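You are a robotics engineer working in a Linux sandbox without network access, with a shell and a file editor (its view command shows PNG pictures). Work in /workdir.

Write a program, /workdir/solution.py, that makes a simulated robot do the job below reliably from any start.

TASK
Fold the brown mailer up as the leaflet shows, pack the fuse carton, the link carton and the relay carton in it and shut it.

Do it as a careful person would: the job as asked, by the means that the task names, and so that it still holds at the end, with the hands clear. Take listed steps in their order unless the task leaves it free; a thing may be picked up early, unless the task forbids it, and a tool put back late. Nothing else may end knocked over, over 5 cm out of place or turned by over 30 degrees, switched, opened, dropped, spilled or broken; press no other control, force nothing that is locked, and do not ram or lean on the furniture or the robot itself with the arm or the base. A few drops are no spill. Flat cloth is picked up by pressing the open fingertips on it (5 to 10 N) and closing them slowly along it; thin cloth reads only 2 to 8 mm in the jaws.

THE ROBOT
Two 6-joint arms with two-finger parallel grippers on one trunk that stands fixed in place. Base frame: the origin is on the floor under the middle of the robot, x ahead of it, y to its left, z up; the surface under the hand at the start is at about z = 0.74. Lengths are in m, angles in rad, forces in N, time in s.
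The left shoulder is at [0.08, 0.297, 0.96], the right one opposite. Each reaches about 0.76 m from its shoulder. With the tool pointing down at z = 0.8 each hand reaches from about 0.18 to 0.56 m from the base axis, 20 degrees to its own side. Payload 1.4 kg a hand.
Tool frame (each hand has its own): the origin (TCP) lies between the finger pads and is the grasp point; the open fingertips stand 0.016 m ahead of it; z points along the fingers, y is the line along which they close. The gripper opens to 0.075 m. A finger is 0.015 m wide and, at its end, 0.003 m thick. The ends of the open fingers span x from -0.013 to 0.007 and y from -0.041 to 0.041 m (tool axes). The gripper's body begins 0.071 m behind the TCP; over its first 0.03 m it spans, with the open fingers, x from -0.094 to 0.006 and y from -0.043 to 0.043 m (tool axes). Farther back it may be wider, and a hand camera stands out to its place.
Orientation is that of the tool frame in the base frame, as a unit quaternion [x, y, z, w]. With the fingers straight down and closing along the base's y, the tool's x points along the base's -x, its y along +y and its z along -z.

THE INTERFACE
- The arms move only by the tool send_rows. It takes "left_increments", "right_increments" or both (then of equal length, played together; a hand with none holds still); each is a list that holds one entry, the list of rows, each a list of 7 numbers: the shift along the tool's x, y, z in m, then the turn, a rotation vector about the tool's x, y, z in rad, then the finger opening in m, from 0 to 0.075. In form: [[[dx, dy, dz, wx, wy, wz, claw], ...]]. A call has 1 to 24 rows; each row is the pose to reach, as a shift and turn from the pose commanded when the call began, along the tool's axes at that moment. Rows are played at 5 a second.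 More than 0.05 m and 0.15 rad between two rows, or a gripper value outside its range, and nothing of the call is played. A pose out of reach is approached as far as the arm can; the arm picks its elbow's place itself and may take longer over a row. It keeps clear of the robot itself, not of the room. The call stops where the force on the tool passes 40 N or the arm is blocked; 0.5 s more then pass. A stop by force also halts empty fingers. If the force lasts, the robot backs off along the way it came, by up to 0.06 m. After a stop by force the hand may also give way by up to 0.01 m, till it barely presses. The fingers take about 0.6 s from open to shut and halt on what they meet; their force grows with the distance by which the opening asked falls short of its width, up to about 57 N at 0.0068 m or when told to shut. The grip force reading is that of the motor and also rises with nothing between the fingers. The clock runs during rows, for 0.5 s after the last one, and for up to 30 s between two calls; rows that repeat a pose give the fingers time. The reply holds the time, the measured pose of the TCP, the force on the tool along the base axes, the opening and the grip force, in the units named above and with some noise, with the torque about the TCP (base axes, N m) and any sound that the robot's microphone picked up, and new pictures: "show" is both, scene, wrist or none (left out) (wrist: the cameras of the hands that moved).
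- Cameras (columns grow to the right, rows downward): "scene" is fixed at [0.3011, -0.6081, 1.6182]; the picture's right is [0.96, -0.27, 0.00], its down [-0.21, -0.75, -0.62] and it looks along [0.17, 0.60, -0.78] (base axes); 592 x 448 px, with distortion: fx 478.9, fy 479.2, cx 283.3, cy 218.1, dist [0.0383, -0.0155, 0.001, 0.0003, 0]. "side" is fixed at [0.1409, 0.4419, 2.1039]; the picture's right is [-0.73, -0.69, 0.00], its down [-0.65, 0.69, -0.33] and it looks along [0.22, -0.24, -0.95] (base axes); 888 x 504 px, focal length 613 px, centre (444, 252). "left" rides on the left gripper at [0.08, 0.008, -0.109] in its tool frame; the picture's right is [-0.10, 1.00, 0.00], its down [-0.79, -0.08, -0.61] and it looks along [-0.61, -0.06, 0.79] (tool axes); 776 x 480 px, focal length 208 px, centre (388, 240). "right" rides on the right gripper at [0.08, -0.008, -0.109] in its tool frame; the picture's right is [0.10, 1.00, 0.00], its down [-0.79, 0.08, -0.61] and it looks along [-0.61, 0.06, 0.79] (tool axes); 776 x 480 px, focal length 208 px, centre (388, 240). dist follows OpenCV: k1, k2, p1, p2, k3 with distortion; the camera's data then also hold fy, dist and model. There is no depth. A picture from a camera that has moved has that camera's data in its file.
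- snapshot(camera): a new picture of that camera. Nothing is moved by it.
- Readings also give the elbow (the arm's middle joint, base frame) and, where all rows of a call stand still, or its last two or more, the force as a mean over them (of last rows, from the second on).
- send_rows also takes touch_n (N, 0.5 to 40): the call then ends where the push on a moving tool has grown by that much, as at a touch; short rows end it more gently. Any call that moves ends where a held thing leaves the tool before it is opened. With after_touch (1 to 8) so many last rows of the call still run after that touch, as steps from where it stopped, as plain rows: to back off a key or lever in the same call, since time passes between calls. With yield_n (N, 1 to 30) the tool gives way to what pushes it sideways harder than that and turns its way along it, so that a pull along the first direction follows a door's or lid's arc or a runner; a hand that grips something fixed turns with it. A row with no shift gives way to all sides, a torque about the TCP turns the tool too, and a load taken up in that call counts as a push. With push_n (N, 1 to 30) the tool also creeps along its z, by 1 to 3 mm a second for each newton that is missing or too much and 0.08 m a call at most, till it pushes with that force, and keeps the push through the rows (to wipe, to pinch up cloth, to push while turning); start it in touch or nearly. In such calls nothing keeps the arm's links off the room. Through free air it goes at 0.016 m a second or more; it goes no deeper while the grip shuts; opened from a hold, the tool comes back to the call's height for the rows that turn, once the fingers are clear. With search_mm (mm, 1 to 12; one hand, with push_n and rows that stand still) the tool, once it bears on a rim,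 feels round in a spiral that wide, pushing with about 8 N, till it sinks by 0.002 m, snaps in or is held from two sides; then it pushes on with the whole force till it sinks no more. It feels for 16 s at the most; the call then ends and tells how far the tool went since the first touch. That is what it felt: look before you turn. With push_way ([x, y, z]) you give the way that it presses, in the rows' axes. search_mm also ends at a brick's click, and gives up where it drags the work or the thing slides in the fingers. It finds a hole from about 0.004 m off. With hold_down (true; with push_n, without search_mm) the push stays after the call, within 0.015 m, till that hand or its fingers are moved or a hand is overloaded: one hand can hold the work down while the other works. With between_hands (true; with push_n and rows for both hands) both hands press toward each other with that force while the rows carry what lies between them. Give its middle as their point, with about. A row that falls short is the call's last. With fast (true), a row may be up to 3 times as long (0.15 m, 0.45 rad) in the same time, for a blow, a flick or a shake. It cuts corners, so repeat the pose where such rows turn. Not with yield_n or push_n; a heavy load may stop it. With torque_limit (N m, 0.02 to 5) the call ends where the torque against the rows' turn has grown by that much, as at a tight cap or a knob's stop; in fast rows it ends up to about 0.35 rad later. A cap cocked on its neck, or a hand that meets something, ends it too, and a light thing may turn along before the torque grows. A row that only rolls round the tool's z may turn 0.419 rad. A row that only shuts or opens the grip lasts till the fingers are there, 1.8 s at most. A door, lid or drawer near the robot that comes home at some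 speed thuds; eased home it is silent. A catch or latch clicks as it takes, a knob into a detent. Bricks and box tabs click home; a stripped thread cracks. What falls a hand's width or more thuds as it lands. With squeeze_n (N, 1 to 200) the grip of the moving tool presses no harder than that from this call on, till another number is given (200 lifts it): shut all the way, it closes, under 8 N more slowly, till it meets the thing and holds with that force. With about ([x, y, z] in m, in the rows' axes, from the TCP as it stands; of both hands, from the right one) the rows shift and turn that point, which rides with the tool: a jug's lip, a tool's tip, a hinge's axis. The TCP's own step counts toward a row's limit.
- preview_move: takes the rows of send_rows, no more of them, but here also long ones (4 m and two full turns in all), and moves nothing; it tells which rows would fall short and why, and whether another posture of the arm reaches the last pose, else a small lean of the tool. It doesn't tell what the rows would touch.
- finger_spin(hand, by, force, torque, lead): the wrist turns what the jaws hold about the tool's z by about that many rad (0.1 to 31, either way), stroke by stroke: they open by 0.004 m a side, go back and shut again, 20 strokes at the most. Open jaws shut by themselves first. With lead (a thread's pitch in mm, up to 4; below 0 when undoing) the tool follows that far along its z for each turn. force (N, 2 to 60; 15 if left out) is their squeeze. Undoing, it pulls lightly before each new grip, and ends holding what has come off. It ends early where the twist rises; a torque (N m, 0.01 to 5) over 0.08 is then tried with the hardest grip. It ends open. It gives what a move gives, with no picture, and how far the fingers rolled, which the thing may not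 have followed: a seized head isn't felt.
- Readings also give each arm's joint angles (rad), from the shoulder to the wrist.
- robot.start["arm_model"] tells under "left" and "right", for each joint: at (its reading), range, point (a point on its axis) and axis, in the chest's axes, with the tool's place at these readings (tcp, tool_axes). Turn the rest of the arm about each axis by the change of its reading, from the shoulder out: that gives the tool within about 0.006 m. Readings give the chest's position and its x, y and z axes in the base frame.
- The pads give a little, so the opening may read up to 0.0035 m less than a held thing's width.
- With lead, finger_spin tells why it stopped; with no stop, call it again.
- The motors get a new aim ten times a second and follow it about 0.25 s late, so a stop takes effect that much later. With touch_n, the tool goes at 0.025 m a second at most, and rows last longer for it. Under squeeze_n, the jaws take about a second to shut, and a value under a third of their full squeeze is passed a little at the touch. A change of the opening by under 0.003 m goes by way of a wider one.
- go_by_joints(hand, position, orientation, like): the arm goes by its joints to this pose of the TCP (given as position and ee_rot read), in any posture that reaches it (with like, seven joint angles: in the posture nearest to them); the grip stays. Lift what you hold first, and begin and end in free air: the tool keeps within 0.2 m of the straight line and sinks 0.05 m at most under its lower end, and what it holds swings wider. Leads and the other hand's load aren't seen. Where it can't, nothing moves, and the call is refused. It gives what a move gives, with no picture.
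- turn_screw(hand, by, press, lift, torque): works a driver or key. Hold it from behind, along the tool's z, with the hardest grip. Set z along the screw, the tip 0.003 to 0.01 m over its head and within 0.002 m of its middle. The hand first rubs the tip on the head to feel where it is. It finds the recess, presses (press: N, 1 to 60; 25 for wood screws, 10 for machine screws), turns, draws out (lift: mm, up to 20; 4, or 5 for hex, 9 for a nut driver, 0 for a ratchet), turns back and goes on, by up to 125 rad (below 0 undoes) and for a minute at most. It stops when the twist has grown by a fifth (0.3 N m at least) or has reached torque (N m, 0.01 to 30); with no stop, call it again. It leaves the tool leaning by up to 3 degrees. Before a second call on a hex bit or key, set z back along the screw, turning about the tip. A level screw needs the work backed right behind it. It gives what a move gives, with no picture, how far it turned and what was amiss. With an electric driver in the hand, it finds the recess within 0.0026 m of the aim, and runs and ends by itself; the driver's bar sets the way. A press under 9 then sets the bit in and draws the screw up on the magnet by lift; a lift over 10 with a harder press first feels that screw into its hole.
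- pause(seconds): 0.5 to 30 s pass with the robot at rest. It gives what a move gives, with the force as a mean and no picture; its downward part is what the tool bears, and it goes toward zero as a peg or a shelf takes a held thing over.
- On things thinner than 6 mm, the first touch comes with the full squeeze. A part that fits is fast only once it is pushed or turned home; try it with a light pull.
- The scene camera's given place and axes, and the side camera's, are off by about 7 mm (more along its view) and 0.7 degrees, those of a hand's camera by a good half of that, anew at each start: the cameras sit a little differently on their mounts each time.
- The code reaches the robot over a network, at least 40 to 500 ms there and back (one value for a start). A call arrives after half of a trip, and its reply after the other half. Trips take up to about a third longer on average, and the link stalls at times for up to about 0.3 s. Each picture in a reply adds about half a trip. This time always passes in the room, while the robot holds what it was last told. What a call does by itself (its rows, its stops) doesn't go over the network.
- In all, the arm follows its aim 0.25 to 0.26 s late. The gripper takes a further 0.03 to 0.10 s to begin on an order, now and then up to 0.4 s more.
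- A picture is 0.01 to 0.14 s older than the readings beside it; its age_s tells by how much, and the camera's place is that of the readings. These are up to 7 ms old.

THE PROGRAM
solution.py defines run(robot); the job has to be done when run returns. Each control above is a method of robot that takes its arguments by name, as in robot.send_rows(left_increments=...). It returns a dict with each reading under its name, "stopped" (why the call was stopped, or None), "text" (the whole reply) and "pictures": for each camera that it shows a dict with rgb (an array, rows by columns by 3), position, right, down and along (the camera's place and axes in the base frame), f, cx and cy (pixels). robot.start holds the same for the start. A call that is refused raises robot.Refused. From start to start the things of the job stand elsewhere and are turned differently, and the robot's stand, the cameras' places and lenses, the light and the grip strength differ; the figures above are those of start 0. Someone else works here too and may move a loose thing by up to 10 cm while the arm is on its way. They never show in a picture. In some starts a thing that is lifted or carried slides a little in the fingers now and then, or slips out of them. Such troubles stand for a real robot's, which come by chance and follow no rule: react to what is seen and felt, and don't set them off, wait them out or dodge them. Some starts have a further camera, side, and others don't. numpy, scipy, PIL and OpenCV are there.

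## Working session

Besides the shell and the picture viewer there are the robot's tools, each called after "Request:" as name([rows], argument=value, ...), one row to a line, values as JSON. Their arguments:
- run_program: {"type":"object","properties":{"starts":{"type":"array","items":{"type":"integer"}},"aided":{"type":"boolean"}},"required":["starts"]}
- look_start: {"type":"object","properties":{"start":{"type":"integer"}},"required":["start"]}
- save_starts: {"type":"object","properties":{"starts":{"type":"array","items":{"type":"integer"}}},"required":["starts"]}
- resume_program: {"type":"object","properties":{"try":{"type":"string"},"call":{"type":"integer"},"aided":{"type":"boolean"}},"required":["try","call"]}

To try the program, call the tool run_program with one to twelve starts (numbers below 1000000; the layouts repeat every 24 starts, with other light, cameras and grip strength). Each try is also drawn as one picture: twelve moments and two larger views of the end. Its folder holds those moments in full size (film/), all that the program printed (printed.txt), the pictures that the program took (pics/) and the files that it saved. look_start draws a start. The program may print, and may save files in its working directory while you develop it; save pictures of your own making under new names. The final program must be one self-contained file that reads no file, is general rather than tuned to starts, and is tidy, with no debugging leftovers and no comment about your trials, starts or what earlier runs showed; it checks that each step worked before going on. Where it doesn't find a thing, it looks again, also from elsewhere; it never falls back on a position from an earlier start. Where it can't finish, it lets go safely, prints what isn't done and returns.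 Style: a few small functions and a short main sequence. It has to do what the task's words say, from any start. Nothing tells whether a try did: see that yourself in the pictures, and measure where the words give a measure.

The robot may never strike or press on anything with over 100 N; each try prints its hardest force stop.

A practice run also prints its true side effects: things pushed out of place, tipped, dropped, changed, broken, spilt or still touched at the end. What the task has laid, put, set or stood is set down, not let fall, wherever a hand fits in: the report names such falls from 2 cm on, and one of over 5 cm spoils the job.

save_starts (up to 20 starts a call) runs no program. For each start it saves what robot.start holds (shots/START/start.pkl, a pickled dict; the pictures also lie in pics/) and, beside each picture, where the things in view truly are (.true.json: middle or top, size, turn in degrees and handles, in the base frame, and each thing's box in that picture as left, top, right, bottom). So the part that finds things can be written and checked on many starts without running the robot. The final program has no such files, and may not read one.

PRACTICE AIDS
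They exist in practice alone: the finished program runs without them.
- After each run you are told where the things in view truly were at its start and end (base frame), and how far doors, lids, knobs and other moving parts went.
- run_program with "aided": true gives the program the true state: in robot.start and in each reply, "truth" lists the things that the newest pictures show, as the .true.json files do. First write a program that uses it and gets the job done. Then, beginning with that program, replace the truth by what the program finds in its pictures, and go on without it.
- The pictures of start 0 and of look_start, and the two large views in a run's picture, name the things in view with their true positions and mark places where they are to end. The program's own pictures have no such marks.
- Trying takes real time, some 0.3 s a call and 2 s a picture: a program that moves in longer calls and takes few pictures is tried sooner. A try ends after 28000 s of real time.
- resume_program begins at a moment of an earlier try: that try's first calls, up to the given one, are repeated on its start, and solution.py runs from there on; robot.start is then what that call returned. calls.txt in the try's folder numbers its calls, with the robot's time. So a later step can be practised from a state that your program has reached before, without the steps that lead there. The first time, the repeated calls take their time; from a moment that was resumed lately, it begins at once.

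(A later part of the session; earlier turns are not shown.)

```bash
cd /workdir && cat src/30_arm.py
```

```text
HAND_WEIGHT_AT = np.array([-35, 0, -85])
SAG = np.array([0, 1, 3.2, 3.1, 13, 7.5]) * 1e-5  # rad for each mm of lever
STIFFNESS = np.array([260, 320, 270, 24, 16, 10])  # N m for each rad

NO_PUSH = np.zeros(6)

Step = namedtuple("Step", "pose gap push", defaults=(0, NO_PUSH))


def touch(place, axes, point, gap=0, force=0 * Z, acting=None):
    """The step that brings a point of the hand to a place, pushing there or at another point."""
    lever = axes @ (point if acting is None else acting)
    return Step(pose(place - axes @ point, axes), gap, np.r_[force, np.cross(lever, force)])


def moved(frame, step):
    return Step(frame @ step.pose, step.gap, (step.push.reshape(2, 3) @ frame[:3, :3].T).ravel())


class Trouble(Exception):
    """A step did not work."""


def require(condition, complaint):
    if not condition:
        raise Trouble(complaint)


class Hand:
    """One arm. Poses are true ones in mm; bias holds by how much its joints are misread."""

    def __init__(self, name, start):
        self.name, self.side = name, 1 if name == "right" else -1
        self.chain = Chain(start["arm_model"][name], np.array(start["chest position"]))
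        self.bias, self.base = np.zeros(6), np.eye(4)
        self.gap = 1000 * start[name + "_finger_gap"]
        self.read(start)
        self.plan, self.push = self.joints, NO_PUSH
        self.mount = inv(self.chain.forward(self.joints)[0]) @ camera_pose(start["pictures"][name])

    def read(self, reply):
        joints = np.array(reply[self.name + "_joint angles"])[self.chain.used]
        told = pose(1000 * np.array(reply[self.name + "_position"]),
                    Rotation.from_quat(reply[self.name + "_ee_rot"]).as_matrix())
        exact = self.chain.inverse(told, joints)
        self.joints = joints if exact is None else exact
        self.force = np.array(reply[self.name + "_ft_force"])
        self.opening = 1000 * reply[self.name + "_finger_gap"]

    def bend(self, joints):
        """The true joint angles: misread by a bias, and sagging under the hand's weight."""
        tool, jacobian = self.chain.forward(joints)
        lever = jacobian[2] + np.cross(jacobian[3:].T, tool[:3, :3] @ HAND_WEIGHT_AT)[:, 2]
        return joints + self.bias - SAG * lever

    def true(self, joints):
        return self.base @ self.chain.forward(self.bend(joints))[0]

    @property
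    def at(self):
        return self.true(self.joints)

    @property
    def step(self):
        return Step(self.true(self.plan), self.gap, self.push)

    def solve(self, goal, near):
        joints = self.chain.inverse(np.linalg.inv(self.base) @ goal, near, self.bend)
        if joints is None:
            raise Trouble(f"the {self.name} hand cannot reach {goal[:3, 3].round()} {goal[:3,2].round(2)}")
        return joints

    def reaches(self, *steps):
        return all(self.chain.inverse(inv(self.base) @ step.pose, self.chain.guess(step.pose), self.bend) is not None
                   for step in steps)

    def order(self, joints, push):
        """The pose to command so that the soft joints press with this force."""
        torques = self.chain.forward(joints)[1].T @ push / 1000
        return self.chain.forward(np.clip(joints + torques / STIFFNESS, *self.chain.limits.T))[0]

    def rows(self, path, counts):
        rows, joints = [], self.plan
        for last, step, count in zip(path, path[1:], counts):
            for share in np.arange(1, count + 1) / count:
                joints = self.solve(last.pose @ nudge(share * offset(last.pose, step.pose)), joints)
                rows.append((joints, step.gap, last.push + share * (step.push - last.push)))
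        return rows

    def increments(self, rows):
        start = self.order(self.plan, self.push)
        return [(np.r_[offset(start, self.order(joints, push)), gap] / [1e3, 1e3, 1e3, 1, 1, 1, 1e3]).tolist()
                for joints, gap, push in rows]


def row_count(last, step, speed, times=1):
    way = offset(last.pose, step.pose)
    return 1 + int(times * max(norm(way[:3]) / (0.2 * speed), norm(way[3:]) / 0.12,
                               norm((step.push - last.push)[:3]) / 6))


class Cell:
    def __init__(self, robot):
        self.robot, self.reply, self.clicks = robot, robot.start, 0
        self.left, self.right = Hand("left", robot.start), Hand("right", robot.start)
        self.hands = {-1: self.left, 1: self.right}
        self.scene = camera_pose(robot.start["pictures"]["scene"])

    def take(self, reply):
        self.reply = reply
        self.clicks += "click" in reply["text"]
        for hand in self.hands.values():
            hand.read(reply)

    def pause(self, seconds):
        self.take(self.robot.pause(seconds=seconds))

    def views(self, *cameras):
        self.pause(0.5)
        eyes = {"scene": self.scene, **{hand.name: hand.at @ hand.mount for hand in self.hands.values()}}
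        return [View(self.robot.snapshot(camera=name)["pictures"][name], eyes[name]) for name in cameras or eyes]

    def move(self, paths, speed=100, settle=0, **options):
        """Take each hand through its steps on straight lines, the hands keeping pace with each other."""
        paths = {hand: [hand.step, *steps] for hand, steps in paths.items()}
        counts = np.max([[row_count(*pair, speed) for pair in zip(path, path[1:])] for path in paths.values()], 0)
        rows = {hand: hand.rows(path, counts) for hand, path in paths.items()}
        self.play({hand: own + own[-1:] * settle for hand, own in rows.items()}, options)

    def swing(self, steps, **options):
        """Take each hand to its step through free air, all joints turning evenly."""
        ways = {hand: hand.solve(step.pose, hand.chain.guess(step.pose)) - hand.plan for hand, step in steps.items()}
        count = max(row_count(Step(hand.true(hand.plan + way * i / 8)), Step(hand.true(hand.plan + way * (i + 1) / 8)), 200, 8)
                    for hand, way in ways.items() for i in range(8))
        self.play({hand: [(hand.plan + way * (i + 1) / count, steps[hand].gap, NO_PUSH) for i in range(count)]
                   for hand, way in ways.items()}, options)

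    def play(self, rows, options):
        """Send rows, 24 at a time. A stop because card has slid out from between open fingers does no harm."""
        while any(rows.values()):
            self.take(self.robot.send_rows(
                **{hand.name + "_increments": [hand.increments(own[:24])] for hand, own in rows.items()}, **options))
            stop = self.reply["stopped"] or "out of reach" in self.reply["text"] and "out of reach"
            if not stop:
                for hand, own in rows.items():
                    hand.plan, hand.gap, hand.push = own[:24][-1]
                rows = {hand: own[24:] for hand, own in rows.items()}
                continue
            count = max(map(len, rows.values()))
            rows = {hand: rows.get(hand, count * [(hand.plan, hand.gap, hand.push)]) for hand in self.hands.values()}
            for hand in rows:
                hand.plan, hand.push = hand.joints, NO_PUSH
            slid = re.search(r"row (\d+) \((\w+) hand\): the held thing left", stop)
            require(slid and rows[getattr(self, slid[2])][int(slid[1]) - 1][1] > 0, stop)
            rows = {hand: own[int(slid[1]) - 1:] for hand, own in rows.items()}
```

```bash
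cd /workdir && cat src/40_see.py
```

```text
class Mailer:
    """Where the mailer is and how far each of its panels is folded, as last seen."""

    def __init__(self, cell):
        self.cell, self.pose, self.angles = cell, None, dict.fromkeys(PANELS, 0)
        self.bent, self.holder = [], None

    def numbers(self):
        return np.r_[self.pose[:2, 3], heading_of(self.pose), [self.angles[name] for name in self.bent]]

    def arrange(self, numbers):
        self.pose = lying(*numbers[:3])
        self.angles.update(zip(self.bent, numbers[3:]))
        return self.pose @ np.array([frame for name, frame in panel_frames(self.angles).items() if name])

    def merit(self, views):
        def overlap(numbers):
            frames = self.arrange(numbers)
            return sum(view.overlap(frames) for view in views)
        return overlap

    def find(self, views):
        """Search the whole table for the flat blank."""
        borders = [view.card & (cv2.dilate(np.uint8(view.table), np.ones((7, 7))) > 0) for view in views]
        places = [place for view, border in zip(views, borders) if border.any()
                  for place in view.ground(np.argwhere(border)[::5, ::-1]) if norm(place[:2]) < 750]
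        if not places:
            raise Trouble("no card is seen on the table")
        merit = self.merit(views)
        starts = [(*(np.median(places, 0) - turn(Z, heading) @ MIDDLE)[:2], heading) for heading in range(0, 360, 30)]
        self.arrange(max((climb(merit, start, [8, 8, 3]) for start in starts), key=merit))

    def fit(self, views):
        start, count, merit = self.numbers(), len(self.bent), self.merit(views)
        start = climb(lambda numbers: merit(numbers) - 3 * abs(numbers - start).sum(), start, [5, 5, 2] + count * [4])
        fit_edges(views, lambda change: self.arrange(start + change), np.array([20, 20, 10] + count * [6]), [8, 5, 3])

    def search(self):
        views = self.cell.views()
        self.find(views)
        self.fit(views)

    def look(self, *cameras, expect=()):
        """Measure the mailer anew. expect: the angles at which the panels that have just been worked should stand."""
        self.angles.update(expect)
        self.bent += [name for name in expect if name not in self.bent]
        self.fit(self.cell.views(*cameras))


def calibrate(cell, mailer, scene, shots):
    """Learn from pictures of the flat blank how the arms are misread and how the cameras sit."""
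    start, eye, mounts = mailer.numbers(), cell.scene, {hand: hand.mount for hand in cell.hands.values()}

    def arrange(numbers):
        cell.scene = scene.eye = eye @ nudge(numbers[3:9])
        for (hand, mount), own in zip(mounts.items(), numbers[9:].reshape(2, 3, 6)):
            shoulder = pose(hand.chain.points[0])
            hand.bias, hand.mount, hand.base = own[0], mount @ nudge(own[1]), shoulder @ nudge(own[2]) @ inv(shoulder)
        for view, hand, joints in shots:
            view.eye = hand.true(joints) @ hand.mount
        return mailer.arrange(start + numbers[:3])

    arm = np.r_[0.01, 0.01, 0.01, 0.05, 0.03, 0.03, np.repeat([4, 0.007, 15, 0.02], 3)]
    fit_edges([scene] + [view for view, *_ in shots], arrange,
              np.r_[40, 40, 8, np.repeat([10, 0.012], 3), arm, arm], [40, 30, 20, 12, 6, 3, 3])


Carton = namedtuple("Carton", "name size colour place")
CARTONS = [Carton("fuse carton", (85, 34, 28), (358, 16, 0.5), (-48, 6)),
           Carton("link carton", (75, 40, 24), (50, 9, 0.58), (45, 6)),
           Carton("relay carton", (50, 36, 30), (218, 16, 0.5), (-3, 6))]
CORNERS = np.array([(x, y, z) for x in (-0.5, 0.5) for y in (-0.5, 0.5) for z in (0, 1)])
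COMPASS = np.array([turn(Z, angle)[:2, 0] for angle in range(0, 360, 15)]).T


def spot_carton(view, carton):
    """The poses at which a carton would look like a patch of its colour in a view, each with its miss in mm."""
    sides, label = view.coloured(*carton.colour), (view.cover == 0) & (view.hsv[..., 2] > 125)
    mask = cv2.morphologyEx(np.uint8(sides | label), cv2.MORPH_CLOSE, np.ones((5, 5)))
    patches = cv2.connectedComponents(cv2.morphologyEx(mask, cv2.MORPH_OPEN, np.ones((3, 3))))[1]
    found = []
    for patch in np.flatnonzero(np.bincount(patches[sides & (patches > 0)]) > 20):
        pixels = np.argwhere(patches == patch)[:, ::-1]
        extent, middle = (pixels @ COMPASS).max(0) + 0.5, view.ground(pixels.mean(0), carton.size[2] / 2)[0]
        if norm(middle[:2]) < 950 and middle[0] > 150:
            fit = min((least_squares(lambda numbers: (view.project(CORNERS * carton.size, lying(*numbers)) @ COMPASS).max(0) - extent,
                                     [*middle[:2], heading], max_nfev=15) for heading in (5, 65, 125)), key=lambda fit: fit.cost)
            miss = np.sqrt(np.mean(fit.fun ** 2))
            if miss < 0.8 + 0.04 * np.ptp(pixels, axis=0).mean():
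                found.append(((miss + 0.5) * norm(middle - view.eye[:3, 3]) / view.focal[0], lying(*fit.x)))
    return found


def locate(views, carton):
    """The pose of a carton according to the view that shows it best, or None."""
    return min([spot for view in views for spot in spot_carton(view, carton)], key=lambda spot: spot[0], default=(0, None))[1]


def shows(view, carton, frame):
    """Whether a view has a carton's colour where that carton should be."""
    mask = np.zeros(view.tint.shape, np.uint8)
    cv2.fillConvexPoly(mask, cv2.convexHull(np.int32(view.project(CORNERS * carton.size, frame))), 1)
    trace("shows", np.sum(view.coloured(*carton.colour) & (mask > 0)) / max(1, mask.sum()))
    return np.sum(view.coloured(*carton.colour) & (mask > 0)) > 0.1 * mask.sum()
```

```bash
cd /workdir && cat src/50_fold.py
```

```text
FRICTION = 0.65


class Worker:
    """A hand at the mailer. Its steps are given from the mailer's middle: x to the hand's own side, y away."""

    def __init__(self, mailer, side, heading=-90):
        self.mailer, self.cell, self.hand = mailer, mailer.cell, mailer.cell.hands[side]
        self.side, self.heading, self.flip = side, heading, np.diag([1, side, 1, 1])

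    @property
    def other(self):
        return Worker(self.mailer, -self.side, self.heading)

    @property
    def frame(self):
        return self.mailer.pose @ pose(axes=turn(Z, -90 - self.heading)) @ np.diag([self.side, 1, 1, 1])

    def placed(self, step):
        step = moved(self.frame, step)
        return Step(step.pose @ self.flip, step.gap, step.push * np.repeat([1, self.side], 3))

    def local(self, tool):
        return inv(self.frame) @ tool @ self.flip

    def move(self, *steps, **options):
        self.cell.move({self.hand: [self.placed(step) for step in steps]}, **options)

    def look(self, expect=()):
        self.mailer.look("scene", self.hand.name, expect=expect)

    def approach(self, step):
        """Swing to a step near the mailer, look from there, and follow if it has been moved meanwhile."""
        for _ in range(3):
            self.cell.swing({self.hand: self.placed(step)})
            self.look()
            if norm(offset(self.hand.step.pose, self.placed(step).pose)[:3]) < 15:
                return
        raise Trouble("the mailer does not stay in its place")

    def shift(self, *shifts, gap=None, **options):
        """Stop pressing, then go to places given from where the hand is."""
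        here = Step(self.local(self.hand.step.pose), self.hand.gap if gap is None else gap)
        self.move(here, here, *[shifted(here, shift) for shift in shifts], **options)

    def pinch(self, step):
        self.move(step._replace(gap=0), settle=3, squeeze_n=200)
        require(1.2 < self.hand.opening < 6, "the fingers have missed the card")


def shifted(step, shift):
    return Step(pose(shift) @ step.pose, step.gap)


def toward(angle):
    return turn(-Y, angle) @ X


def leaning(angle, tilt=35):
    """Tool axes for fingers that lie flat on a panel which has risen by this angle."""
    return turn(-Y, angle - 90) @ pointing(90, tilt)


def arc(start, end):
    return np.linspace(start, end, int(abs(end - start) / 7) + 2)


def rest(cell, *hands, out=370):
    cell.swing({hand: Step(pose([300, -hand.side * out, 960], pointing(0, 0)), 60) for hand in hands or cell.hands.values()})


def survey(mailer):
    """Find the blank, and picture it from postures like those of the work to come."""
    cell, shots = mailer.cell, []
    postures = [((230, 0, 110), leaning(90, 28)), ((190, 0, 90), leaning(40)), ((150, 60, 110), pointing(134, 38, -120)),
                ((60, -20, 90), leaning(90)), ((40, 0, 90), leaning(122)), ((25, -59, 90), pointing(180, 33)),
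                ((60, -60, 100), pointing(90, 0)), ((200, -90, 180), pointing(100, 5))]
    rest(cell)
    views = cell.views()
    mailer.pose = lying(400, 0, -90)
    for worker in Worker(mailer, -1), Worker(mailer, 1):
        for place, axes in postures:
            cell.swing({worker.hand: worker.placed(touch(np.array(place), axes, 16 * Z, 60))})
            shots.append((*cell.views(worker.hand.name), worker.hand, worker.hand.joints))
        rest(cell, worker.hand)
    scene, = cell.views("scene")
    require(np.mean(scene.table[views[0].card]) < 0.004, "the blank has been moved meanwhile")
    mailer.find(views)
    calibrate(cell, mailer, scene, shots)


def press(worker, place, axes, gap, force):
    steps = [touch(place, axes, (6, 0, 16), gap, -push * Z) for push in (0, force)]
    worker.cell.swing({worker.hand: worker.placed(shifted(steps[0], 90 * Z))})
    worker.move(shifted(steps[0], 6 * Z))
    worker.move(*steps, speed=15)


def glide(middle, way, degrees):
    """Stages of a turn about a point which at the same time goes its way."""
    return [pose(share * way) @ hinge(middle, Z, share * degrees) for share in np.linspace(0, 1, 12)]


def upright(hand, place):
    """The steepest tool axes with which the arm reaches a place on the table."""
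    way = (place - hand.chain.points[0])[:2]
    heading = np.degrees(np.arctan2(way[1], way[0]))
    return pointing(heading, max(-8, (norm(way) - 440) / 4.3), -heading)


def press_tracks(cell, stages):
    """The ways of two small panels, one for each hand, that stay in easy reach for as many stages as can be."""
    spots = [(x, y, CARD) for x, y in both_halves([(0, -85), (127, -88), (135, 0), (203, 0), (127, 88), (118, 185), (0, 265)])]
    tracks = np.array([carry(stage, spots) for stage in stages]).swapaxes(0, 1)

    def merit(pair):
        reach = np.max([norm((track - hand.chain.points[0])[:, :2], axis=1) for track, hand in zip(pair, cell.hands.values())], 0)
        fine = (reach < 520) & (np.min(pair, 0)[:, 0] > 345) & ((pair[0] - pair[1])[:, 1] > 170)
        return np.cumprod(fine).sum(), -reach.max()

    best = max(((left, right) for left in tracks for right in tracks), key=merit)
    require(merit(best)[0] > 1, "the blank cannot be reached with both hands")
    return np.array(best)[:, :merit(best)[0]]


def drag(mailer, way, degrees):
    """Slide and turn the flat blank under the fingertips of both hands."""
    cell, paths = mailer.cell, {}
    stages = [stage @ mailer.pose for stage in glide(carry(mailer.pose, MIDDLE), 1.1 * way, 1.1 * degrees)]
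    for hand, places in zip(cell.hands.values(), press_tracks(cell, stages)):
        pushes = [8 * (FRICTION * step / (norm(step) + 0.05) - Z) for step in np.diff(places, axis=0, append=places[-1:])]
        paths[hand] = [touch(place, upright(hand, place), (3, 0, 16), 0, push) for place, push in zip(places, pushes)]
    cell.swing({hand: shifted(path[0], 70 * Z) for hand, path in paths.items()})
    cell.move({hand: [shifted(path[0], 6 * Z)] for hand, path in paths.items()})
    cell.move({hand: [shifted(path[0], 0 * Z), *path] for hand, path in paths.items()}, speed=25)
    cell.move({hand: [shifted(path[-1], height * Z) for height in (0, 90)] for hand, path in paths.items()})
    note(f" drag {len(places)} aimed {stages[len(places) - 1][:2, 3].round()} {heading_of(stages[len(places) - 1]):.0f}")


def sideways(side, out):
    """The pose at which the front wall faces one hand and the lid the other."""
    return lying(398, -side * out, 90 - 90 * side)


def line_up(mailer, side):
    """Bring the blank near, then turn it sideways."""
    goal = sideways(side, 30)
    for _ in range(9):
        mailer.search()
        way, degrees = carry(goal, MIDDLE) - carry(mailer.pose, MIDDLE), heading_of(goal @ inv(mailer.pose))
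        if abs(way[0]) < 15 and abs(way[1]) < 30 and abs(degrees) < 8:
            return rest(mailer.cell)
        drag(mailer, way, degrees if norm(way) < 70 else 0)
    raise Trouble("the blank does not follow the fingers")


def span(worker, crease, width, now, force=18, squeeze=14):
    """Grip a panel between its crease and its edge and tip it up, so that the edge stays off the table."""
    x, y, _ = crease = crease + CARD / 2 * Z
    width = (width * toward(now) + CARD / 2 * toward(now - 90))[0]
    gap, wide, angle = width + 7, min(75, width + 12), 52 - now

    def at_edge(clear, push=0 * Z):
        return touch(np.array([x + width + clear, y, 0]), leaning(84, 28), (6, -gap / 2, 16), gap, push)

    def at_crease(tip, inside, spread, order, push=force, share=1):
        return touch(crease - inside * X, leaning(90 + tip, 28), (6, spread / 2, 16), order,
                     -push * Z, (6, spread * (share - 0.5), 16))

    worker.approach(shifted(at_edge(5), 65 * Z))
    worker.move(shifted(at_edge(5), 6 * Z))
    worker.move(at_edge(5, -2 * Z), at_edge(-2, -2 * Z - 2 * X), speed=20, settle=1)
    inside = x + 2 - carry(worker.local(worker.hand.at), (6, gap / 2, 16))[0]
    worker.move(at_crease(-2.6, inside, gap, gap, 4, 0.5), at_crease(-2.6, inside, gap, gap, share=0.85), settle=1)
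    worker.move(at_crease(-2.6, inside, gap - 2, 0, share=0.85), settle=1, squeeze_n=squeeze)
    worker.move(*[at_crease(tip, inside, gap - 2, 0) for tip in (-2, -1.4, -0.8, -0.2, 0.4, 1.2, 3, 5)],
                *[at_crease(tip, inside - 3.5, width, 0) for tip in arc(10, angle)], speed=40)
    note(f"span {angle:.0f} inside {inside:.0f} g {worker.hand.opening - width:.1f}")
    if worker.hand.opening > width - 9:
        worker.move(*[at_crease(angle - 12, inside - 3.5, width, order, push)
                      for order, push in [(0, force), (wide, force / 2), (wide, 0)]], speed=40)
    worker.shift(15 * Z, speed=40, squeeze_n=200)
    worker.move(shifted(at_edge(5), 65 * Z))


def on_card(crease, angle, reach, force=0 * Z):
    """The fingers pinching a panel that stands at an angle, so far from its crease."""
    return touch(crease + reach * toward(angle), leaning(angle), 16 * Z, 0, force)


def take_edge(worker, name, crease, width):
    """Tip a flat panel up, get the outer finger under it and pinch it. Gives how far from the crease."""
    angles, reach = worker.mailer.angles, width - 24
    for _ in range(4):
        if angles[name] < 18:
            span(worker, crease, width, max(0, angles[name]))
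            worker.look({name: 15})
    require(angles[name] >= 18, "the edge stays on the table")
    pinch = on_card(crease, 38, reach)
    ready = pinch._replace(gap=2 * (reach * toward(38)[2] - 8) / toward(38)[0])
    worker.cell.swing({worker.hand: worker.placed(shifted(ready, [35, 0, 45]))})
    worker.move(shifted(ready, 35 * X), ready, speed=40)
    worker.pinch(pinch)
    note("scoop")
    return reach


def work_crease(worker, steps, seconds, **options):
    """Card springs back: bend the panel far over and let the crease set there."""
    worker.move(*steps, **options)
    for waited in range(0, seconds, 30):
        worker.cell.pause(min(30, seconds - waited))
    note("over")


def let_go(worker, gap=26, back=60):
    worker.shift(0 * Z, -back * worker.local(worker.hand.at)[:3, 2], gap=gap, speed=60)
    note(" left")


def tow(worker, goal):
    """Slide the mailer to a pose by the wall that the hand pinches."""
    mailer, hand = worker.mailer, worker.hand
    stages = glide(mailer.pose[:3, 3], (goal - mailer.pose)[:3, 3], heading_of(goal @ inv(mailer.pose)))
    worker.cell.move({hand: [moved(stage, hand.step) for stage in stages]})
    mailer.pose = goal


def raise_front(mailer, side):
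    worker, crease = Worker(mailer, side, 90 - 90 * side), np.array([59, 28, CARD / 2])
    reach = take_edge(worker, "front", crease, 62.7)
    over = [on_card(crease, angle, reach, -angle / 35 * Z) for angle in arc(84, 139)]
    work_crease(worker, [on_card(crease, angle, reach, -2 * Z) for angle in arc(38, 84)] + over, 60)
    worker.move(*over[::-1])
    tow(worker, sideways(side, -45))
    let_go(worker)
    rest(worker.cell, worker.hand)
    mailer.look(expect={"front": 83})
    require(mailer.angles["front"] > 70, "the front wall has sprung back")


def raise_back(mailer, side):
    """The back wall is led by the tuck flap, at the far end of the lid, while the other hand holds the floor down."""
    worker, crease = Worker(mailer, side, 90 + 90 * side), np.array([59, 0, CARD / 2])
    reach = take_edge(worker, "tuck", crease + 177.2 * X, 57.1)

    def lift(angle, force=0):
        return on_card(crease + 177.2 * toward(angle), np.interp(angle, [48, 142], [38, 112]), reach,
                       1.5 * toward(angle + 90) - force * toward(angle))

    press(worker.other, np.array([20, -10, CARD]), leaning(74, 16), 0, 12)
    worker.move(*[lift(angle) for angle in arc(3, 98)], lift(98, 5))
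    note(" 98")
    worker.other.shift(75 * toward(80), [140, 0, 80])
    rest(worker.cell, worker.other.hand)
    over = [lift(angle, np.interp(angle, [98, 125], [5, 3])) for angle in arc(98, 142)]
    work_crease(worker, over, 60)
    worker.move(*over[::-1], *[lift(angle, 3) for angle in arc(98, 84)])
    let_go(worker)
    worker.shift([-130, 0, 10])
    mailer.look(expect={"back": 79, "tuck": -7})
    require(mailer.angles["back"] > 60, "the back wall has sprung back")


def front_grip(gap=0, force=0):
    return touch(np.array([25, -59, 40]), pointing(180, 33), 16 * Z, gap, -force * Z)


def release(mailer):
    if mailer.holder:
        let_go(Worker(mailer, mailer.holder.side))
        rest(mailer.cell, mailer.holder)
        mailer.holder = None


def hold_front(worker):
    """Pinch the front wall and press it to the table."""
    def ready():
        return moved(hinge(-59 * Y, X, 90 - worker.mailer.angles["front"]), front_grip(30))

    if worker.mailer.holder is not worker.hand:
        release(worker.mailer)
        worker.approach(shifted(ready(), 60 * Z))
        worker.move(ready(), speed=60)
        worker.pinch(ready())
        worker.mailer.holder = worker.hand
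        worker.move(front_grip(0, 8))
        note(" hold front")


def face_robot(worker):
    hold_front(worker)
    worker.move(front_grip(0, 1))
    tow(worker, lying(420, 0, -90))
    worker.move(front_grip(0, 8))
    worker.mailer.look()
    require(abs(heading_of(worker.mailer.pose) + 90) < 8, "the mailer has not turned along")


def fold_ear(worker, name):
    """Lead an ear round its upright crease with a fingertip."""
    wall, crease, axis, _ = PANELS[name, 1]
    along, force, axes = (-89, 0, pointing(190, 35)) if wall == "front" else (89, 0.7, pointing(134, 38, -120))
    angles = worker.mailer.angles

    def lead(angle, clear=6):
        frame = panel_frames(angles)[wall] @ hinge(crease, axis, angle)
        spot = np.interp(angle, [0, 60], [147, 139]), along, -clear
        return touch(carry(frame, spot), axes, 16 * Z, 0, force * angle / 150 * frame[:3, 2])

    hold_front(worker.other)
    worker.approach(shifted(lead(0, 30), [70, 0, 60]))
    worker.move(shifted(lead(0, 30), 40 * X), lead(0, 30))
    work_crease(worker, [lead(angle) for angle in arc(0, 152)], 20, speed=50)
    worker.move(*[lead(angle) for angle in arc(152, 70)], speed=50)
    worker.shift([70, -10, 40])
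    worker.look({(name, worker.side): 88})
    require(angles[name, worker.side] > 65, f"the {name} has sprung back")


def tuck_grip(angles, gap=0, force=0):
    frames, nod = panel_frames(angles), sum(angles.get(name, 0) for name in ("back", "lid", "tuck")) - 90
    return touch(carry(frames["tuck"], (56, 273, CARD / 2)), turn(X, max(4 - nod / 2, nod)) @ pointing(180, 42), 16 * Z, gap,
                 -force * frames["lid"][:3, 1])


def pinch_tuck(worker):
    """Take the standing lid by the corner of its tuck flap and draw it upright."""
    angles = worker.mailer.angles
    worker.approach(shifted(tuck_grip(angles, 70), [90, -20, 0]))
    worker.move(shifted(tuck_grip(angles, 70), 60 * X), tuck_grip(angles, 70), tuck_grip({"back": 90}, 30), speed=60)
    worker.pinch(tuck_grip({"back": 90}))
    worker.move(tuck_grip({"back": 90}, force=5), speed=40)
    note(" upright")


def roll_side(worker):
    crease, rim, holder = np.array([103.4, 0, CARD / 2]), np.array([100, -5, 64.5]), worker.other

    def under(angle):
        """The shut fingers under the flap: at first its edge rests on their sloping back, then their tip leads it."""
        edge, slope = crease + 130 * toward(angle) + CARD / 2 * toward(angle - 90), max(angle, 49)
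        tip = edge - np.interp(angle, [12, 50], [20, 25]) * toward(slope) + 3.5 * toward(slope - 90)
        return touch(tip + np.interp(angle, [30, 80], [-42, -15]) * Y, leaning(33, 25), 16 * Z)

    def astride(angle):
        """The inner finger on the inner wall as it points at an angle, the outer one behind the outer wall."""
        reach, lean, clear = [np.interp(angle, [90, 125, 180, 195, 270], values)
                              for values in ([43, 46, 40, 37, 48], [33, 37, 47, 54, 90], [22, 18, 4.5, 4.5, 4.5])]
        inner = rim + reach * toward(angle) + 4.5 * toward(angle - 90)
        gap = np.clip((rim[0] + clear - inner[0]) / toward(lean)[2], 1, 75)
        return touch(inner, leaning(lean, 25), (0, gap / 2, 16), gap)

    clicks = worker.cell.clicks
    hold_front(holder)
    worker.approach(shifted(under(12), [40, 0, 50]))
    holder.move(front_grip(), moved(pose(32 * Z) @ hinge(np.array([25, 0, 40]), Y, 3), front_grip()))
    note("lifted")
    worker.move(shifted(under(12), 40 * X), under(12), speed=50)
    holder.move(front_grip(), front_grip(0, 14), speed=50)
    note("down")
    worker.move(*[under(angle) for angle in arc(12, 90)], speed=60)
    note(" under")
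    worker.move(*[astride(angle) for angle in arc(90, 195)], speed=50)
    note("astride 195")
    if worker.mailer.angles["outer", holder.side] < 45:
        release(worker.mailer)
        pinch_tuck(holder)
    for start, end in (195, 220), (220, 240), (240, 252), (252, 260), (260, 266), (266, 270):
        worker.move(*[astride(angle) for angle in arc(start, end)[1:]], speed=50)
        note(f" astride {end}")
    if worker.cell.clicks == clicks:
        worker.move(astride(270)._replace(gap=1), settle=3)
        note(" squeezed")
    for squeeze in 5, 12:
        if worker.cell.clicks == clicks:
            high = shifted(astride(270), 14 * Z)
            worker.move(astride(270)._replace(gap=16), high._replace(gap=16), speed=30)
            note(" up")
            worker.move(high._replace(gap=1), settle=3, squeeze_n=squeeze)
            note(" light")
            worker.move(shifted(astride(270), -4 * Z)._replace(gap=1), speed=20, settle=1)
            note(" slid")
            worker.move(astride(270)._replace(gap=1), settle=3, squeeze_n=200)
            note(" squeezed")
    let_go(worker, 30, 70)
    if not worker.mailer.holder:
        let_go(holder, 40, 50)
    rest(worker.cell, *[hand for hand in worker.cell.hands.values() if hand is not worker.mailer.holder])
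    worker.mailer.look(expect=dict.fromkeys(["back", *[(name, worker.side) for name in ("outer", "rim", "inner")]], 90))
    require(worker.mailer.angles["outer", worker.side] > 75, "the side wall has come undone")
```

```bash
cd /workdir && cat src/60_pack.py src/70_shut.py src/90_main.py; cat exp/dev.py; cat b.sh f.sh
```

```text
SHELF = [(530, 385), (470, 462), (440, 395)]


def seek(cell, *cartons):
    """Look for cartons, from other places too, and give their poses."""
    views = []
    for out in (370, 520, 240):
        rest(cell, out=out)
        views += cell.views()
        frames = [locate(views, carton) for carton in cartons]
        if all(frame is not None for frame in frames):
            return frames
    raise Trouble("a carton is not found")


def carton_grip(carton, skew=0, lean=0, tilt=32):
    """The open fingers at both long sides of a carton, in its own axes."""
    _, width, height = carton.size
    return touch((height - 15) * Z, turn(Z, skew) @ turn(X, lean) @ pointing(0, tilt), 16 * Z, min(75, width + 24 + abs(skew) / 2))


def choose_grip(hand, frame, grips):
    ends = sorted([frame, frame @ hinge(Z, Z, 180)], key=lambda end: end[:3, 0] @ hand.step.pose[:3, 0])
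    for grip, end in product(grips, ends):
        if hand.reaches(*[shifted(moved(end, grip), shift) for shift in (0 * Z, 70 * Z)]):
            return end, grip
    raise Trouble("the carton is out of reach")


def pick(cell, carton, frame, grips):
    """Lift a carton with the first of the grips that is in reach. Gives the hand and that grip."""
    hand = cell.left if frame[1, 3] > 0 else cell.right
    frame, grip = choose_grip(hand, frame, grips)
    for _ in range(3):
        cell.swing({hand: shifted(moved(frame, grip), 70 * Z)})
        frame = locate(cell.views(hand.name), carton)
        require(frame is not None, f"the {carton.name} is no longer there")
        frame, grip = choose_grip(hand, frame, grips)
        above = shifted(moved(frame, grip), 70 * Z)
        if row_count(hand.step, above, 50) < 3:
            break
    cell.move({hand: [above, moved(frame, grip)]}, speed=60)
    grip = grip._replace(gap=0)
    cell.move({hand: [moved(frame, grip)]}, settle=4, squeeze_n=25)
    cell.move({hand: [shifted(moved(frame, grip), 40 * Z)]}, speed=60)
    note(f"picked {carton.name}", hand.name)
    require(abs(hand.opening - carton.size[1]) < 12, f"the {carton.name} is not in the fingers")
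    return hand, grip


def set_down(cell, hand, step, height, clear):
    cell.move({hand: [shifted(step, height * Z), shifted(step, 8 * Z)]})
    cell.move({hand: [step._replace(push=np.r_[-2 * Z, 0, 0, 0])]}, speed=20)
    note(" down")
    step = step._replace(gap=min(75, hand.opening + clear))
    cell.move({hand: [step, step, step, shifted(step, 85 * Z)]}, speed=60)


def park(cell, carton):
    """Set a carton aside, clear of the blank and of the hands' ways, and turned as it is to be packed."""
    frame, *others = seek(cell, carton, *[other for other in CARTONS if other != carton])
    turns = sorted(product((0, 12, -12, 25, -25), (0, 8, -8, 16, -16, 25, -25), (10, 0, 20, 30, 40)),
                   key=lambda turns: abs(turns[0]) + 1.5 * abs(turns[1]))
    hand, grip = pick(cell, carton, frame, [carton_grip(carton, *each) for each in turns])
    spot = max([(x, -hand.side * y) for x, y in SHELF], key=lambda spot: min(90, *[norm(other[:2, 3] - spot) for other in others]))
    set_down(cell, hand, moved(lying(*spot, 90 - heading_of(grip.pose @ hinge(Z, Z, 90))), grip), 40, 20)


def pack(mailer, carton):
    cell, place = mailer.cell, pose([*carton.place, CARD], turn(Z, 90))
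    release(mailer)
    hand, grip = pick(cell, carton, *seek(cell, carton), [carton_grip(carton)])
    beside = moved(mailer.pose @ pose([230 * hand.side, 0, 40], turn(Z, 90)), grip)
    cell.move({hand: [beside]})
    mailer.look("scene", hand.name)
    cell.move({hand: [shifted(beside, 42 * Z)]})
    set_down(cell, hand, moved(mailer.pose @ place, grip), 79, 7)
    note("packed", hand.name)
    require(shows(*cell.views(hand.name), carton, mailer.pose @ place), f"the {carton.name} is not seen in the mailer")
    cell.move({hand: [shifted(beside, 60 * Z)._replace(gap=60)]})


def fold_wing(worker):
    """One finger leads the wing round, the other stays behind the lid, till they pinch it almost flat."""
    _, crease, axis, _ = PANELS["wing", 1]
    angles = worker.mailer.angles

    def astride(angle, clear=5, behind=18):
        lid = panel_frames(angles)["lid"]
        tip = carry(lid @ hinge(crease, axis, angle), (136, 192, -clear))
        gap = np.clip(carry(lid, (0, 192, -behind))[1] - tip[1], 1, 75)
        return touch(tip, turn(X, 9 - angle / 13) @ pointing(180, 60), (0, gap / 2, 16), gap)

    hold_front(worker.other)
    worker.approach(shifted(astride(0, 30), [70, -15, 50]))
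    worker.move(shifted(astride(0, 30), 40 * X), astride(0, 30))
    work_crease(worker, [astride(angle) for angle in arc(0, 160)] + [astride(163, 0, 0)], 8, speed=50)
    worker.move(*[astride(angle) for angle in arc(160, 75)], speed=50)
    worker.shift([50, -65, 20])
    worker.look({("wing", worker.side): 95})
    require(angles["wing", worker.side] > 75, "the wing has sprung back")


def hold_rim(worker):
    release(worker.mailer)
    press(worker, np.array([101, -15, 66]), leaning(70, 20), 0, 16)


def fold_tuck(worker):
    """Crease the tuck flap, with the lid leant back to suit the wrist, then the lid."""
    def bend(*stages):
        worker.move(*[tuck_grip({"back": 88, "lid": lid, "tuck": tuck}, force=2)
                      for pair in zip(stages, stages[1:]) for lid, tuck in np.linspace(*pair, 12)], speed=70)

    pinch_tuck(worker)
    bend((0, 12), (-10, 86))
    note(" tuck bent")
    bend((-10, 86), (48, 28))
    note(" lid bent")
    bend((48, 28), (30, 42))
    let_go(worker, 40, 60)
    worker.look({"back": 88, "lid": 30, "tuck": 42})
    note("free")
    require(worker.mailer.angles["tuck"] > 25, "the tuck flap has sprung back")


def shut(worker):
    """One fingertip on the tuck flap curls it in and draws the lid down, while the other hand holds the box."""
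    angles = worker.mailer.angles

    def on_tuck(share, clear=2):
        back, lid, tuck, nod, force = [np.interp(share, [0, 0.45, 0.75, 1], values) for values in (
            [angles["back"], 88, 89, 89], [angles["lid"], 40, 53, 72], [angles["tuck"], 95, 118, 118],
            [8, 30, 42, 42], [0, 1, 1.5, 1.5])]
        frame = panel_frames({"back": back, "lid": lid, "tuck": tuck})["tuck"]
        return touch(carry(frame, (0, 274, -clear)), turn(X, nod) @ pointing(180, 58 - 0.66 * nod), (6, 0, 16), 0, force * frame[:3, 2])

    def on_lid(lid, force=0):
        spot = carry(panel_frames({"back": 90, "lid": lid})["lid"], (0, 216, 0))
        return touch(spot, turn(X, 15) @ pointing(180, 25), (6, 0, 16), 0, -force * Z)

    worker.approach(shifted(on_tuck(0, 35), 30 * X))
    worker.move(on_tuck(0, 20), on_tuck(0, 0), speed=40)
    note("on tuck")
    for part in np.linspace(0.05, 1, 20).reshape(-1, 4):
        worker.move(*[on_tuck(share) for share in part], speed=40)
        note(f" in {part[-1]:.1f}")
    note("in", worker.hand.name)
    worker.shift([0, -18, 2], [0, -25, 65], speed=50)
    note(" off")
    worker.move(*[on_lid(lid) for lid in arc(45, 90)], on_lid(90, 8), speed=40)
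    note("pressed")
    worker.cell.pause(20)
    for each in worker, worker.other:
        each.shift(20 * Z, [70, -20, 90], speed=60)
    rest(worker.cell)
    worker.mailer.look(expect={"back": 90, "lid": 88, "tuck": 90})
    note("shut")
    require(angles["lid"] > 80, "the lid has come up again")


def clear_off(mailer):
    """Let go, back out of the work and take both hands to rest."""
    cell, mailer.holder = mailer.cell, None
    for hand in cell.hands.values():
        here = Step(hand.step.pose, min(75, hand.opening + 20))
        if here.pose[2, 3] < 940 or here.pose[0, 3] > 340:
            out = shifted(here, -60 * here.pose[:3, 2])
            cell.move({hand: [here, here, out, shifted(out, max(0, 860 - out.pose[2, 3]) * Z)]}, speed=60, squeeze_n=200)
    rest(cell)


def attempt(mailer, work, *arguments):
    """Do a piece of work; where it goes wrong, back off and begin it again."""
    for left in (2, 1, 0):
        try:
            return work(*arguments)
        except (Trouble, mailer.cell.robot.Refused) as trouble:
            print(f"{work.__name__}: {trouble}")
            clear_off(mailer)
            require(left, work.__name__)


def run(robot):
    cell = Cell(robot)
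    mailer = Mailer(cell)
    left, right, do = Worker(mailer, -1), Worker(mailer, 1), partial(attempt, mailer)
    do(survey, mailer)
    for carton in CARTONS:
        do(park, cell, carton)
    side = 1 if abs(heading_of(mailer.pose)) < 90 else -1
    do(line_up, mailer, side)
    do(raise_front, mailer, side)
    do(raise_back, mailer, -side)
    first, second = Worker(mailer, side), Worker(mailer, -side)
    do(face_robot, second)
    for worker, name in product((first, second), ("back ear", "front ear")):
        do(fold_ear, worker, name)
    for worker in second, first:
        do(roll_side, worker)
    for carton in CARTONS:
        do(pack, mailer, carton)
    for worker in right, left:
        do(fold_wing, worker)
    do(fold_tuck, left)
    do(shut, left)

import pickle,os,sys,time,copy
np.set_printoptions(precision=1,suppress=True,linewidth=200)
LOG=open('log.txt','w'); REC=[]; TR=[]
def log(*a): print(*a,file=LOG,flush=True)
_print=print
def print(*a,**k):
    _print(*a,**k)
    if not k: _print('!!',D.n,*a,file=LOG,flush=True)
def trace(*a):
    TR.append(a)
    if a[0]!='fit': log('  ',*a)
STD={'stops so far','taken','stopped','text','clock','pictures','truth','chest position','chest axes'}
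SHORT={'front wall':'front','back wall':'back','lid':'lid','tuck flap':'tuck'}
for _s,_n in((1,'right '),(-1,'left ')):
    for _a,_b in(('outer','outer wall'),('rim','wall top'),('inner','inner wall'),('wing','lid wing'),('front ear',)*2,('back ear',)*2): SHORT[_n+_b]=(_a,_s)
wrap=lambda a,p=360:(a+p/2)%p-p/2
nm=lambda n:n if isinstance(n,str) else n[0].replace(' ear','E')+'LR'[n[1]>0]
HK=('bias','base','mount','gap','plan','push','joints','force','opening')
class Spy:
    def __init__(s,robot):
        s.r=robot; s.Refused=robot.Refused; s.fake=type(robot).__name__=='FakeRobot'; s.start=robot.start
        s.no=int(sys.argv[1]) if s.fake else int(os.getcwd().split('start')[-1].split('_')[0])
        s.n=0; s.A={}; s.A0={}; s.M=s.M0=None; s.K={}; s.G=np.eye(4); s.m=None; s.S={}; s.last=None; s.clock=0; s.see(robot.start)
    def see(s,r):
        for t in r.get('truth') or []:
            if 'now' in t and t['name'][13:] in SHORT: s.A[SHORT[t['name'][13:]]]=t['now']
            if t['name']=='brown mailer': s.M=(*[round(1000*v) for v in t['centre'][:2]],round(t['yaw']),t['tilt'])
            if t['name'].endswith('carton'): s.K[t['name']]=(*[round(1000*v) for v in t['centre']],round(t['yaw']),t.get('tilt'))
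    def keep(s):
        m=s.m
        if m: s.S[s.n]=copy.deepcopy(dict(h={h.name:{k:getattr(h,k) for k in HK} for h in m.cell.hands.values()},scene=m.cell.scene,m={k:v for k,v in vars(m).items() if k not in('cell','holder')},holder=m.holder and m.holder.side,d={k:getattr(s,k) for k in('A','M','K','G','n')}))
    def __getattr__(s,name):
        def call(**k):
            s.keep(); r=getattr(s.r,name)(**k); s.n+=1; s.see(r); s.clock=r.get('clock',s.clock)
            s.last=next((h for h in('left','right') if h+'_increments' in k),s.last)
            x={a:v for a,v in r.items() if a not in STD and not a.startswith(('left_','right_')) and 'allow' not in a}
            if x or r['stopped']: log('  #',s.n,x or '',r['stopped'] or '')
            REC.append(dict(n=s.n,call=name,r={a:v for a,v in r.items() if a!='pictures'},pics=r['pictures'],A=dict(s.A),M=s.M,K=dict(s.K))); return r
        return call
def note(tag='',*cams):
    m=D.m; h=getattr(m.cell,D.last or 'left')
    if not D.fake and PICS and not tag.startswith(' '):
        for cam in('scene',*cams): D.snapshot(camera=cam)
    Bi=inv(m.pose); ch={n:a for n,a in D.A.items() if abs(a-D.A0.get(n,0))>.9}; D.A0.update(ch)
    log(D.n,f'{D.clock:.0f}s',tag.strip(),f"{h.name[0]} e{(carry(Bi@h.at,16*Z)-carry(Bi@h.step.pose,16*Z)).round().astype(int)} F{(Bi[:3,:3]@h.force).round().astype(int)} g{h.opening:.1f}".replace('  ',' ').replace('[ ','['),D.M if D.M!=D.M0 else '',' '.join(f'{nm(k)}={v:.0f}' for k,v in ch.items())); D.M0=D.M
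    if D.fake: log('      ',D.r.report())
def judge(m,err=None):
    if not D.M:
        log(D.n,'   look',TR[-1][1:3],m.numbers().round())
        if err: raise err
        return
    P=D.G@lying(*D.M[:3]); e=offset(P,m.pose); e=np.r_[e[:2],np.degrees(e[5])]; ea={n:m.angles[n]-D.A.get(n,0) for n in m.bent}
    bad=norm(e[:2])>7 or abs(e[2])>3; worse=[n for n,v in ea.items() if abs(v)>15]
    if not D.fake: log(D.n,'   look',*TR[-1][1:3],e.round(),' '.join(f'{nm(n)}{v:+.0f}' for n,v in ea.items() if abs(v)>2.5),'BAD' if bad or worse else '',err or '')
    if D.fake or HELP and bad: m.pose=P
    for n in m.bent if D.fake else worse if HELP else []: m.angles[n]=D.A.get(n,0)
    if err and not HELP: raise err
def install():
    global locate,calibrate,shows,survey
    fit,loc,cal,init=Mailer.fit,locate,calibrate,Mailer.__init__
    def i(m,c): init(m,c); D.m=m
    def f(m,views):
        try: D.fake or fit(m,views)
        except Trouble as e: return judge(m,e)
        judge(m)
    def l(views,c):
        k=D.K.get(c.name); P=k and D.G@lying(k[0],k[1],k[3])
        if D.fake: return P
        p=loc(views,c)
        log(D.n,'   locate',c.name[:5],len(views),k,None if p is None else np.r_[(p-P)[:2,3],wrap(heading_of(p)-heading_of(P),180)].round() if k else np.r_[p[:2,3],heading_of(p)].round()); return p
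    def k(c,m,*a):
        cal(c,m,*a); log(D.n,'calibrated',TR[-1][1:3],m.numbers(),D.M,*[np.degrees(h.bias[3:]) for h in c.hands.values()])
        if D.M: D.G=m.pose@inv(lying(*D.M[:3]))
    Mailer.__init__,Mailer.fit,locate,calibrate=i,f,l,k
    if D.fake:
        class V: table=np.zeros(1); card=np.ones(1,bool)
        Cell.views=lambda c,*a:c.pause(.5) or [V]*len(a or 'abc'); Mailer.find=f; calibrate=lambda *a:note(' surveyed'); shows=lambda *a:True
def restore(run,n):
    S=pickle.load(open(f'/workdir/runs/{run}_start{D.no}/states.pkl','rb')); D.start=S['start']; S=S[n]; m=Mailer(Cell(D))
    for h in m.cell.hands.values(): vars(h).update(S['h'][h.name])
    vars(m).update(S['m']); m.cell.scene=S['scene']; m.holder=m.cell.hands.get(S['holder']); vars(D).update(S['d']); return m
def fresh(**A):
    m=Mailer(Cell(D)); m.pose=D.r.B; rest(m.cell); D.r.set({(k if k[-1] not in'LR' else (k[:-1].replace('E',' ear'),1 if k[-1]=='R' else -1)):v for k,v in A.items()}); m.look(expect={n:0 for n in PANELS if nm(n) in A}); return m
PICS=HELP=True
_run=run
def run(robot):
    global D
    D=Spy(robot); install(); t0=time.time()
    try: go()
    except Trouble as e: log('TROUBLE',e)
    finally:
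        D.keep(); log('END',D.n,f'{D.clock:.0f}s real {time.time()-t0:.0f}s',D.M,D.K,' '.join(f'{nm(k)}={v:.0f}' for k,v in D.A.items()))
        pickle.dump(REC,open('rec.pkl','wb')); pickle.dump(dict(D.S,start=D.start),open('states.pkl','wb'))
def go(): _run(D)
#!/bin/bash
cd /workdir; cat src/*.py "$@" > solution.py; python3 -m py_compile solution.py; date
#!/bin/bash
# f.sh "exp files" fake-args...
cd /workdir; ./b.sh exp/dev.py $1 >/dev/null; shift; python3 t/fake.py "$@" | grep -v '^[a-z_]*: '; cut -c1-170 /tmp/fake/log.txt | grep -v '^ *$'
```

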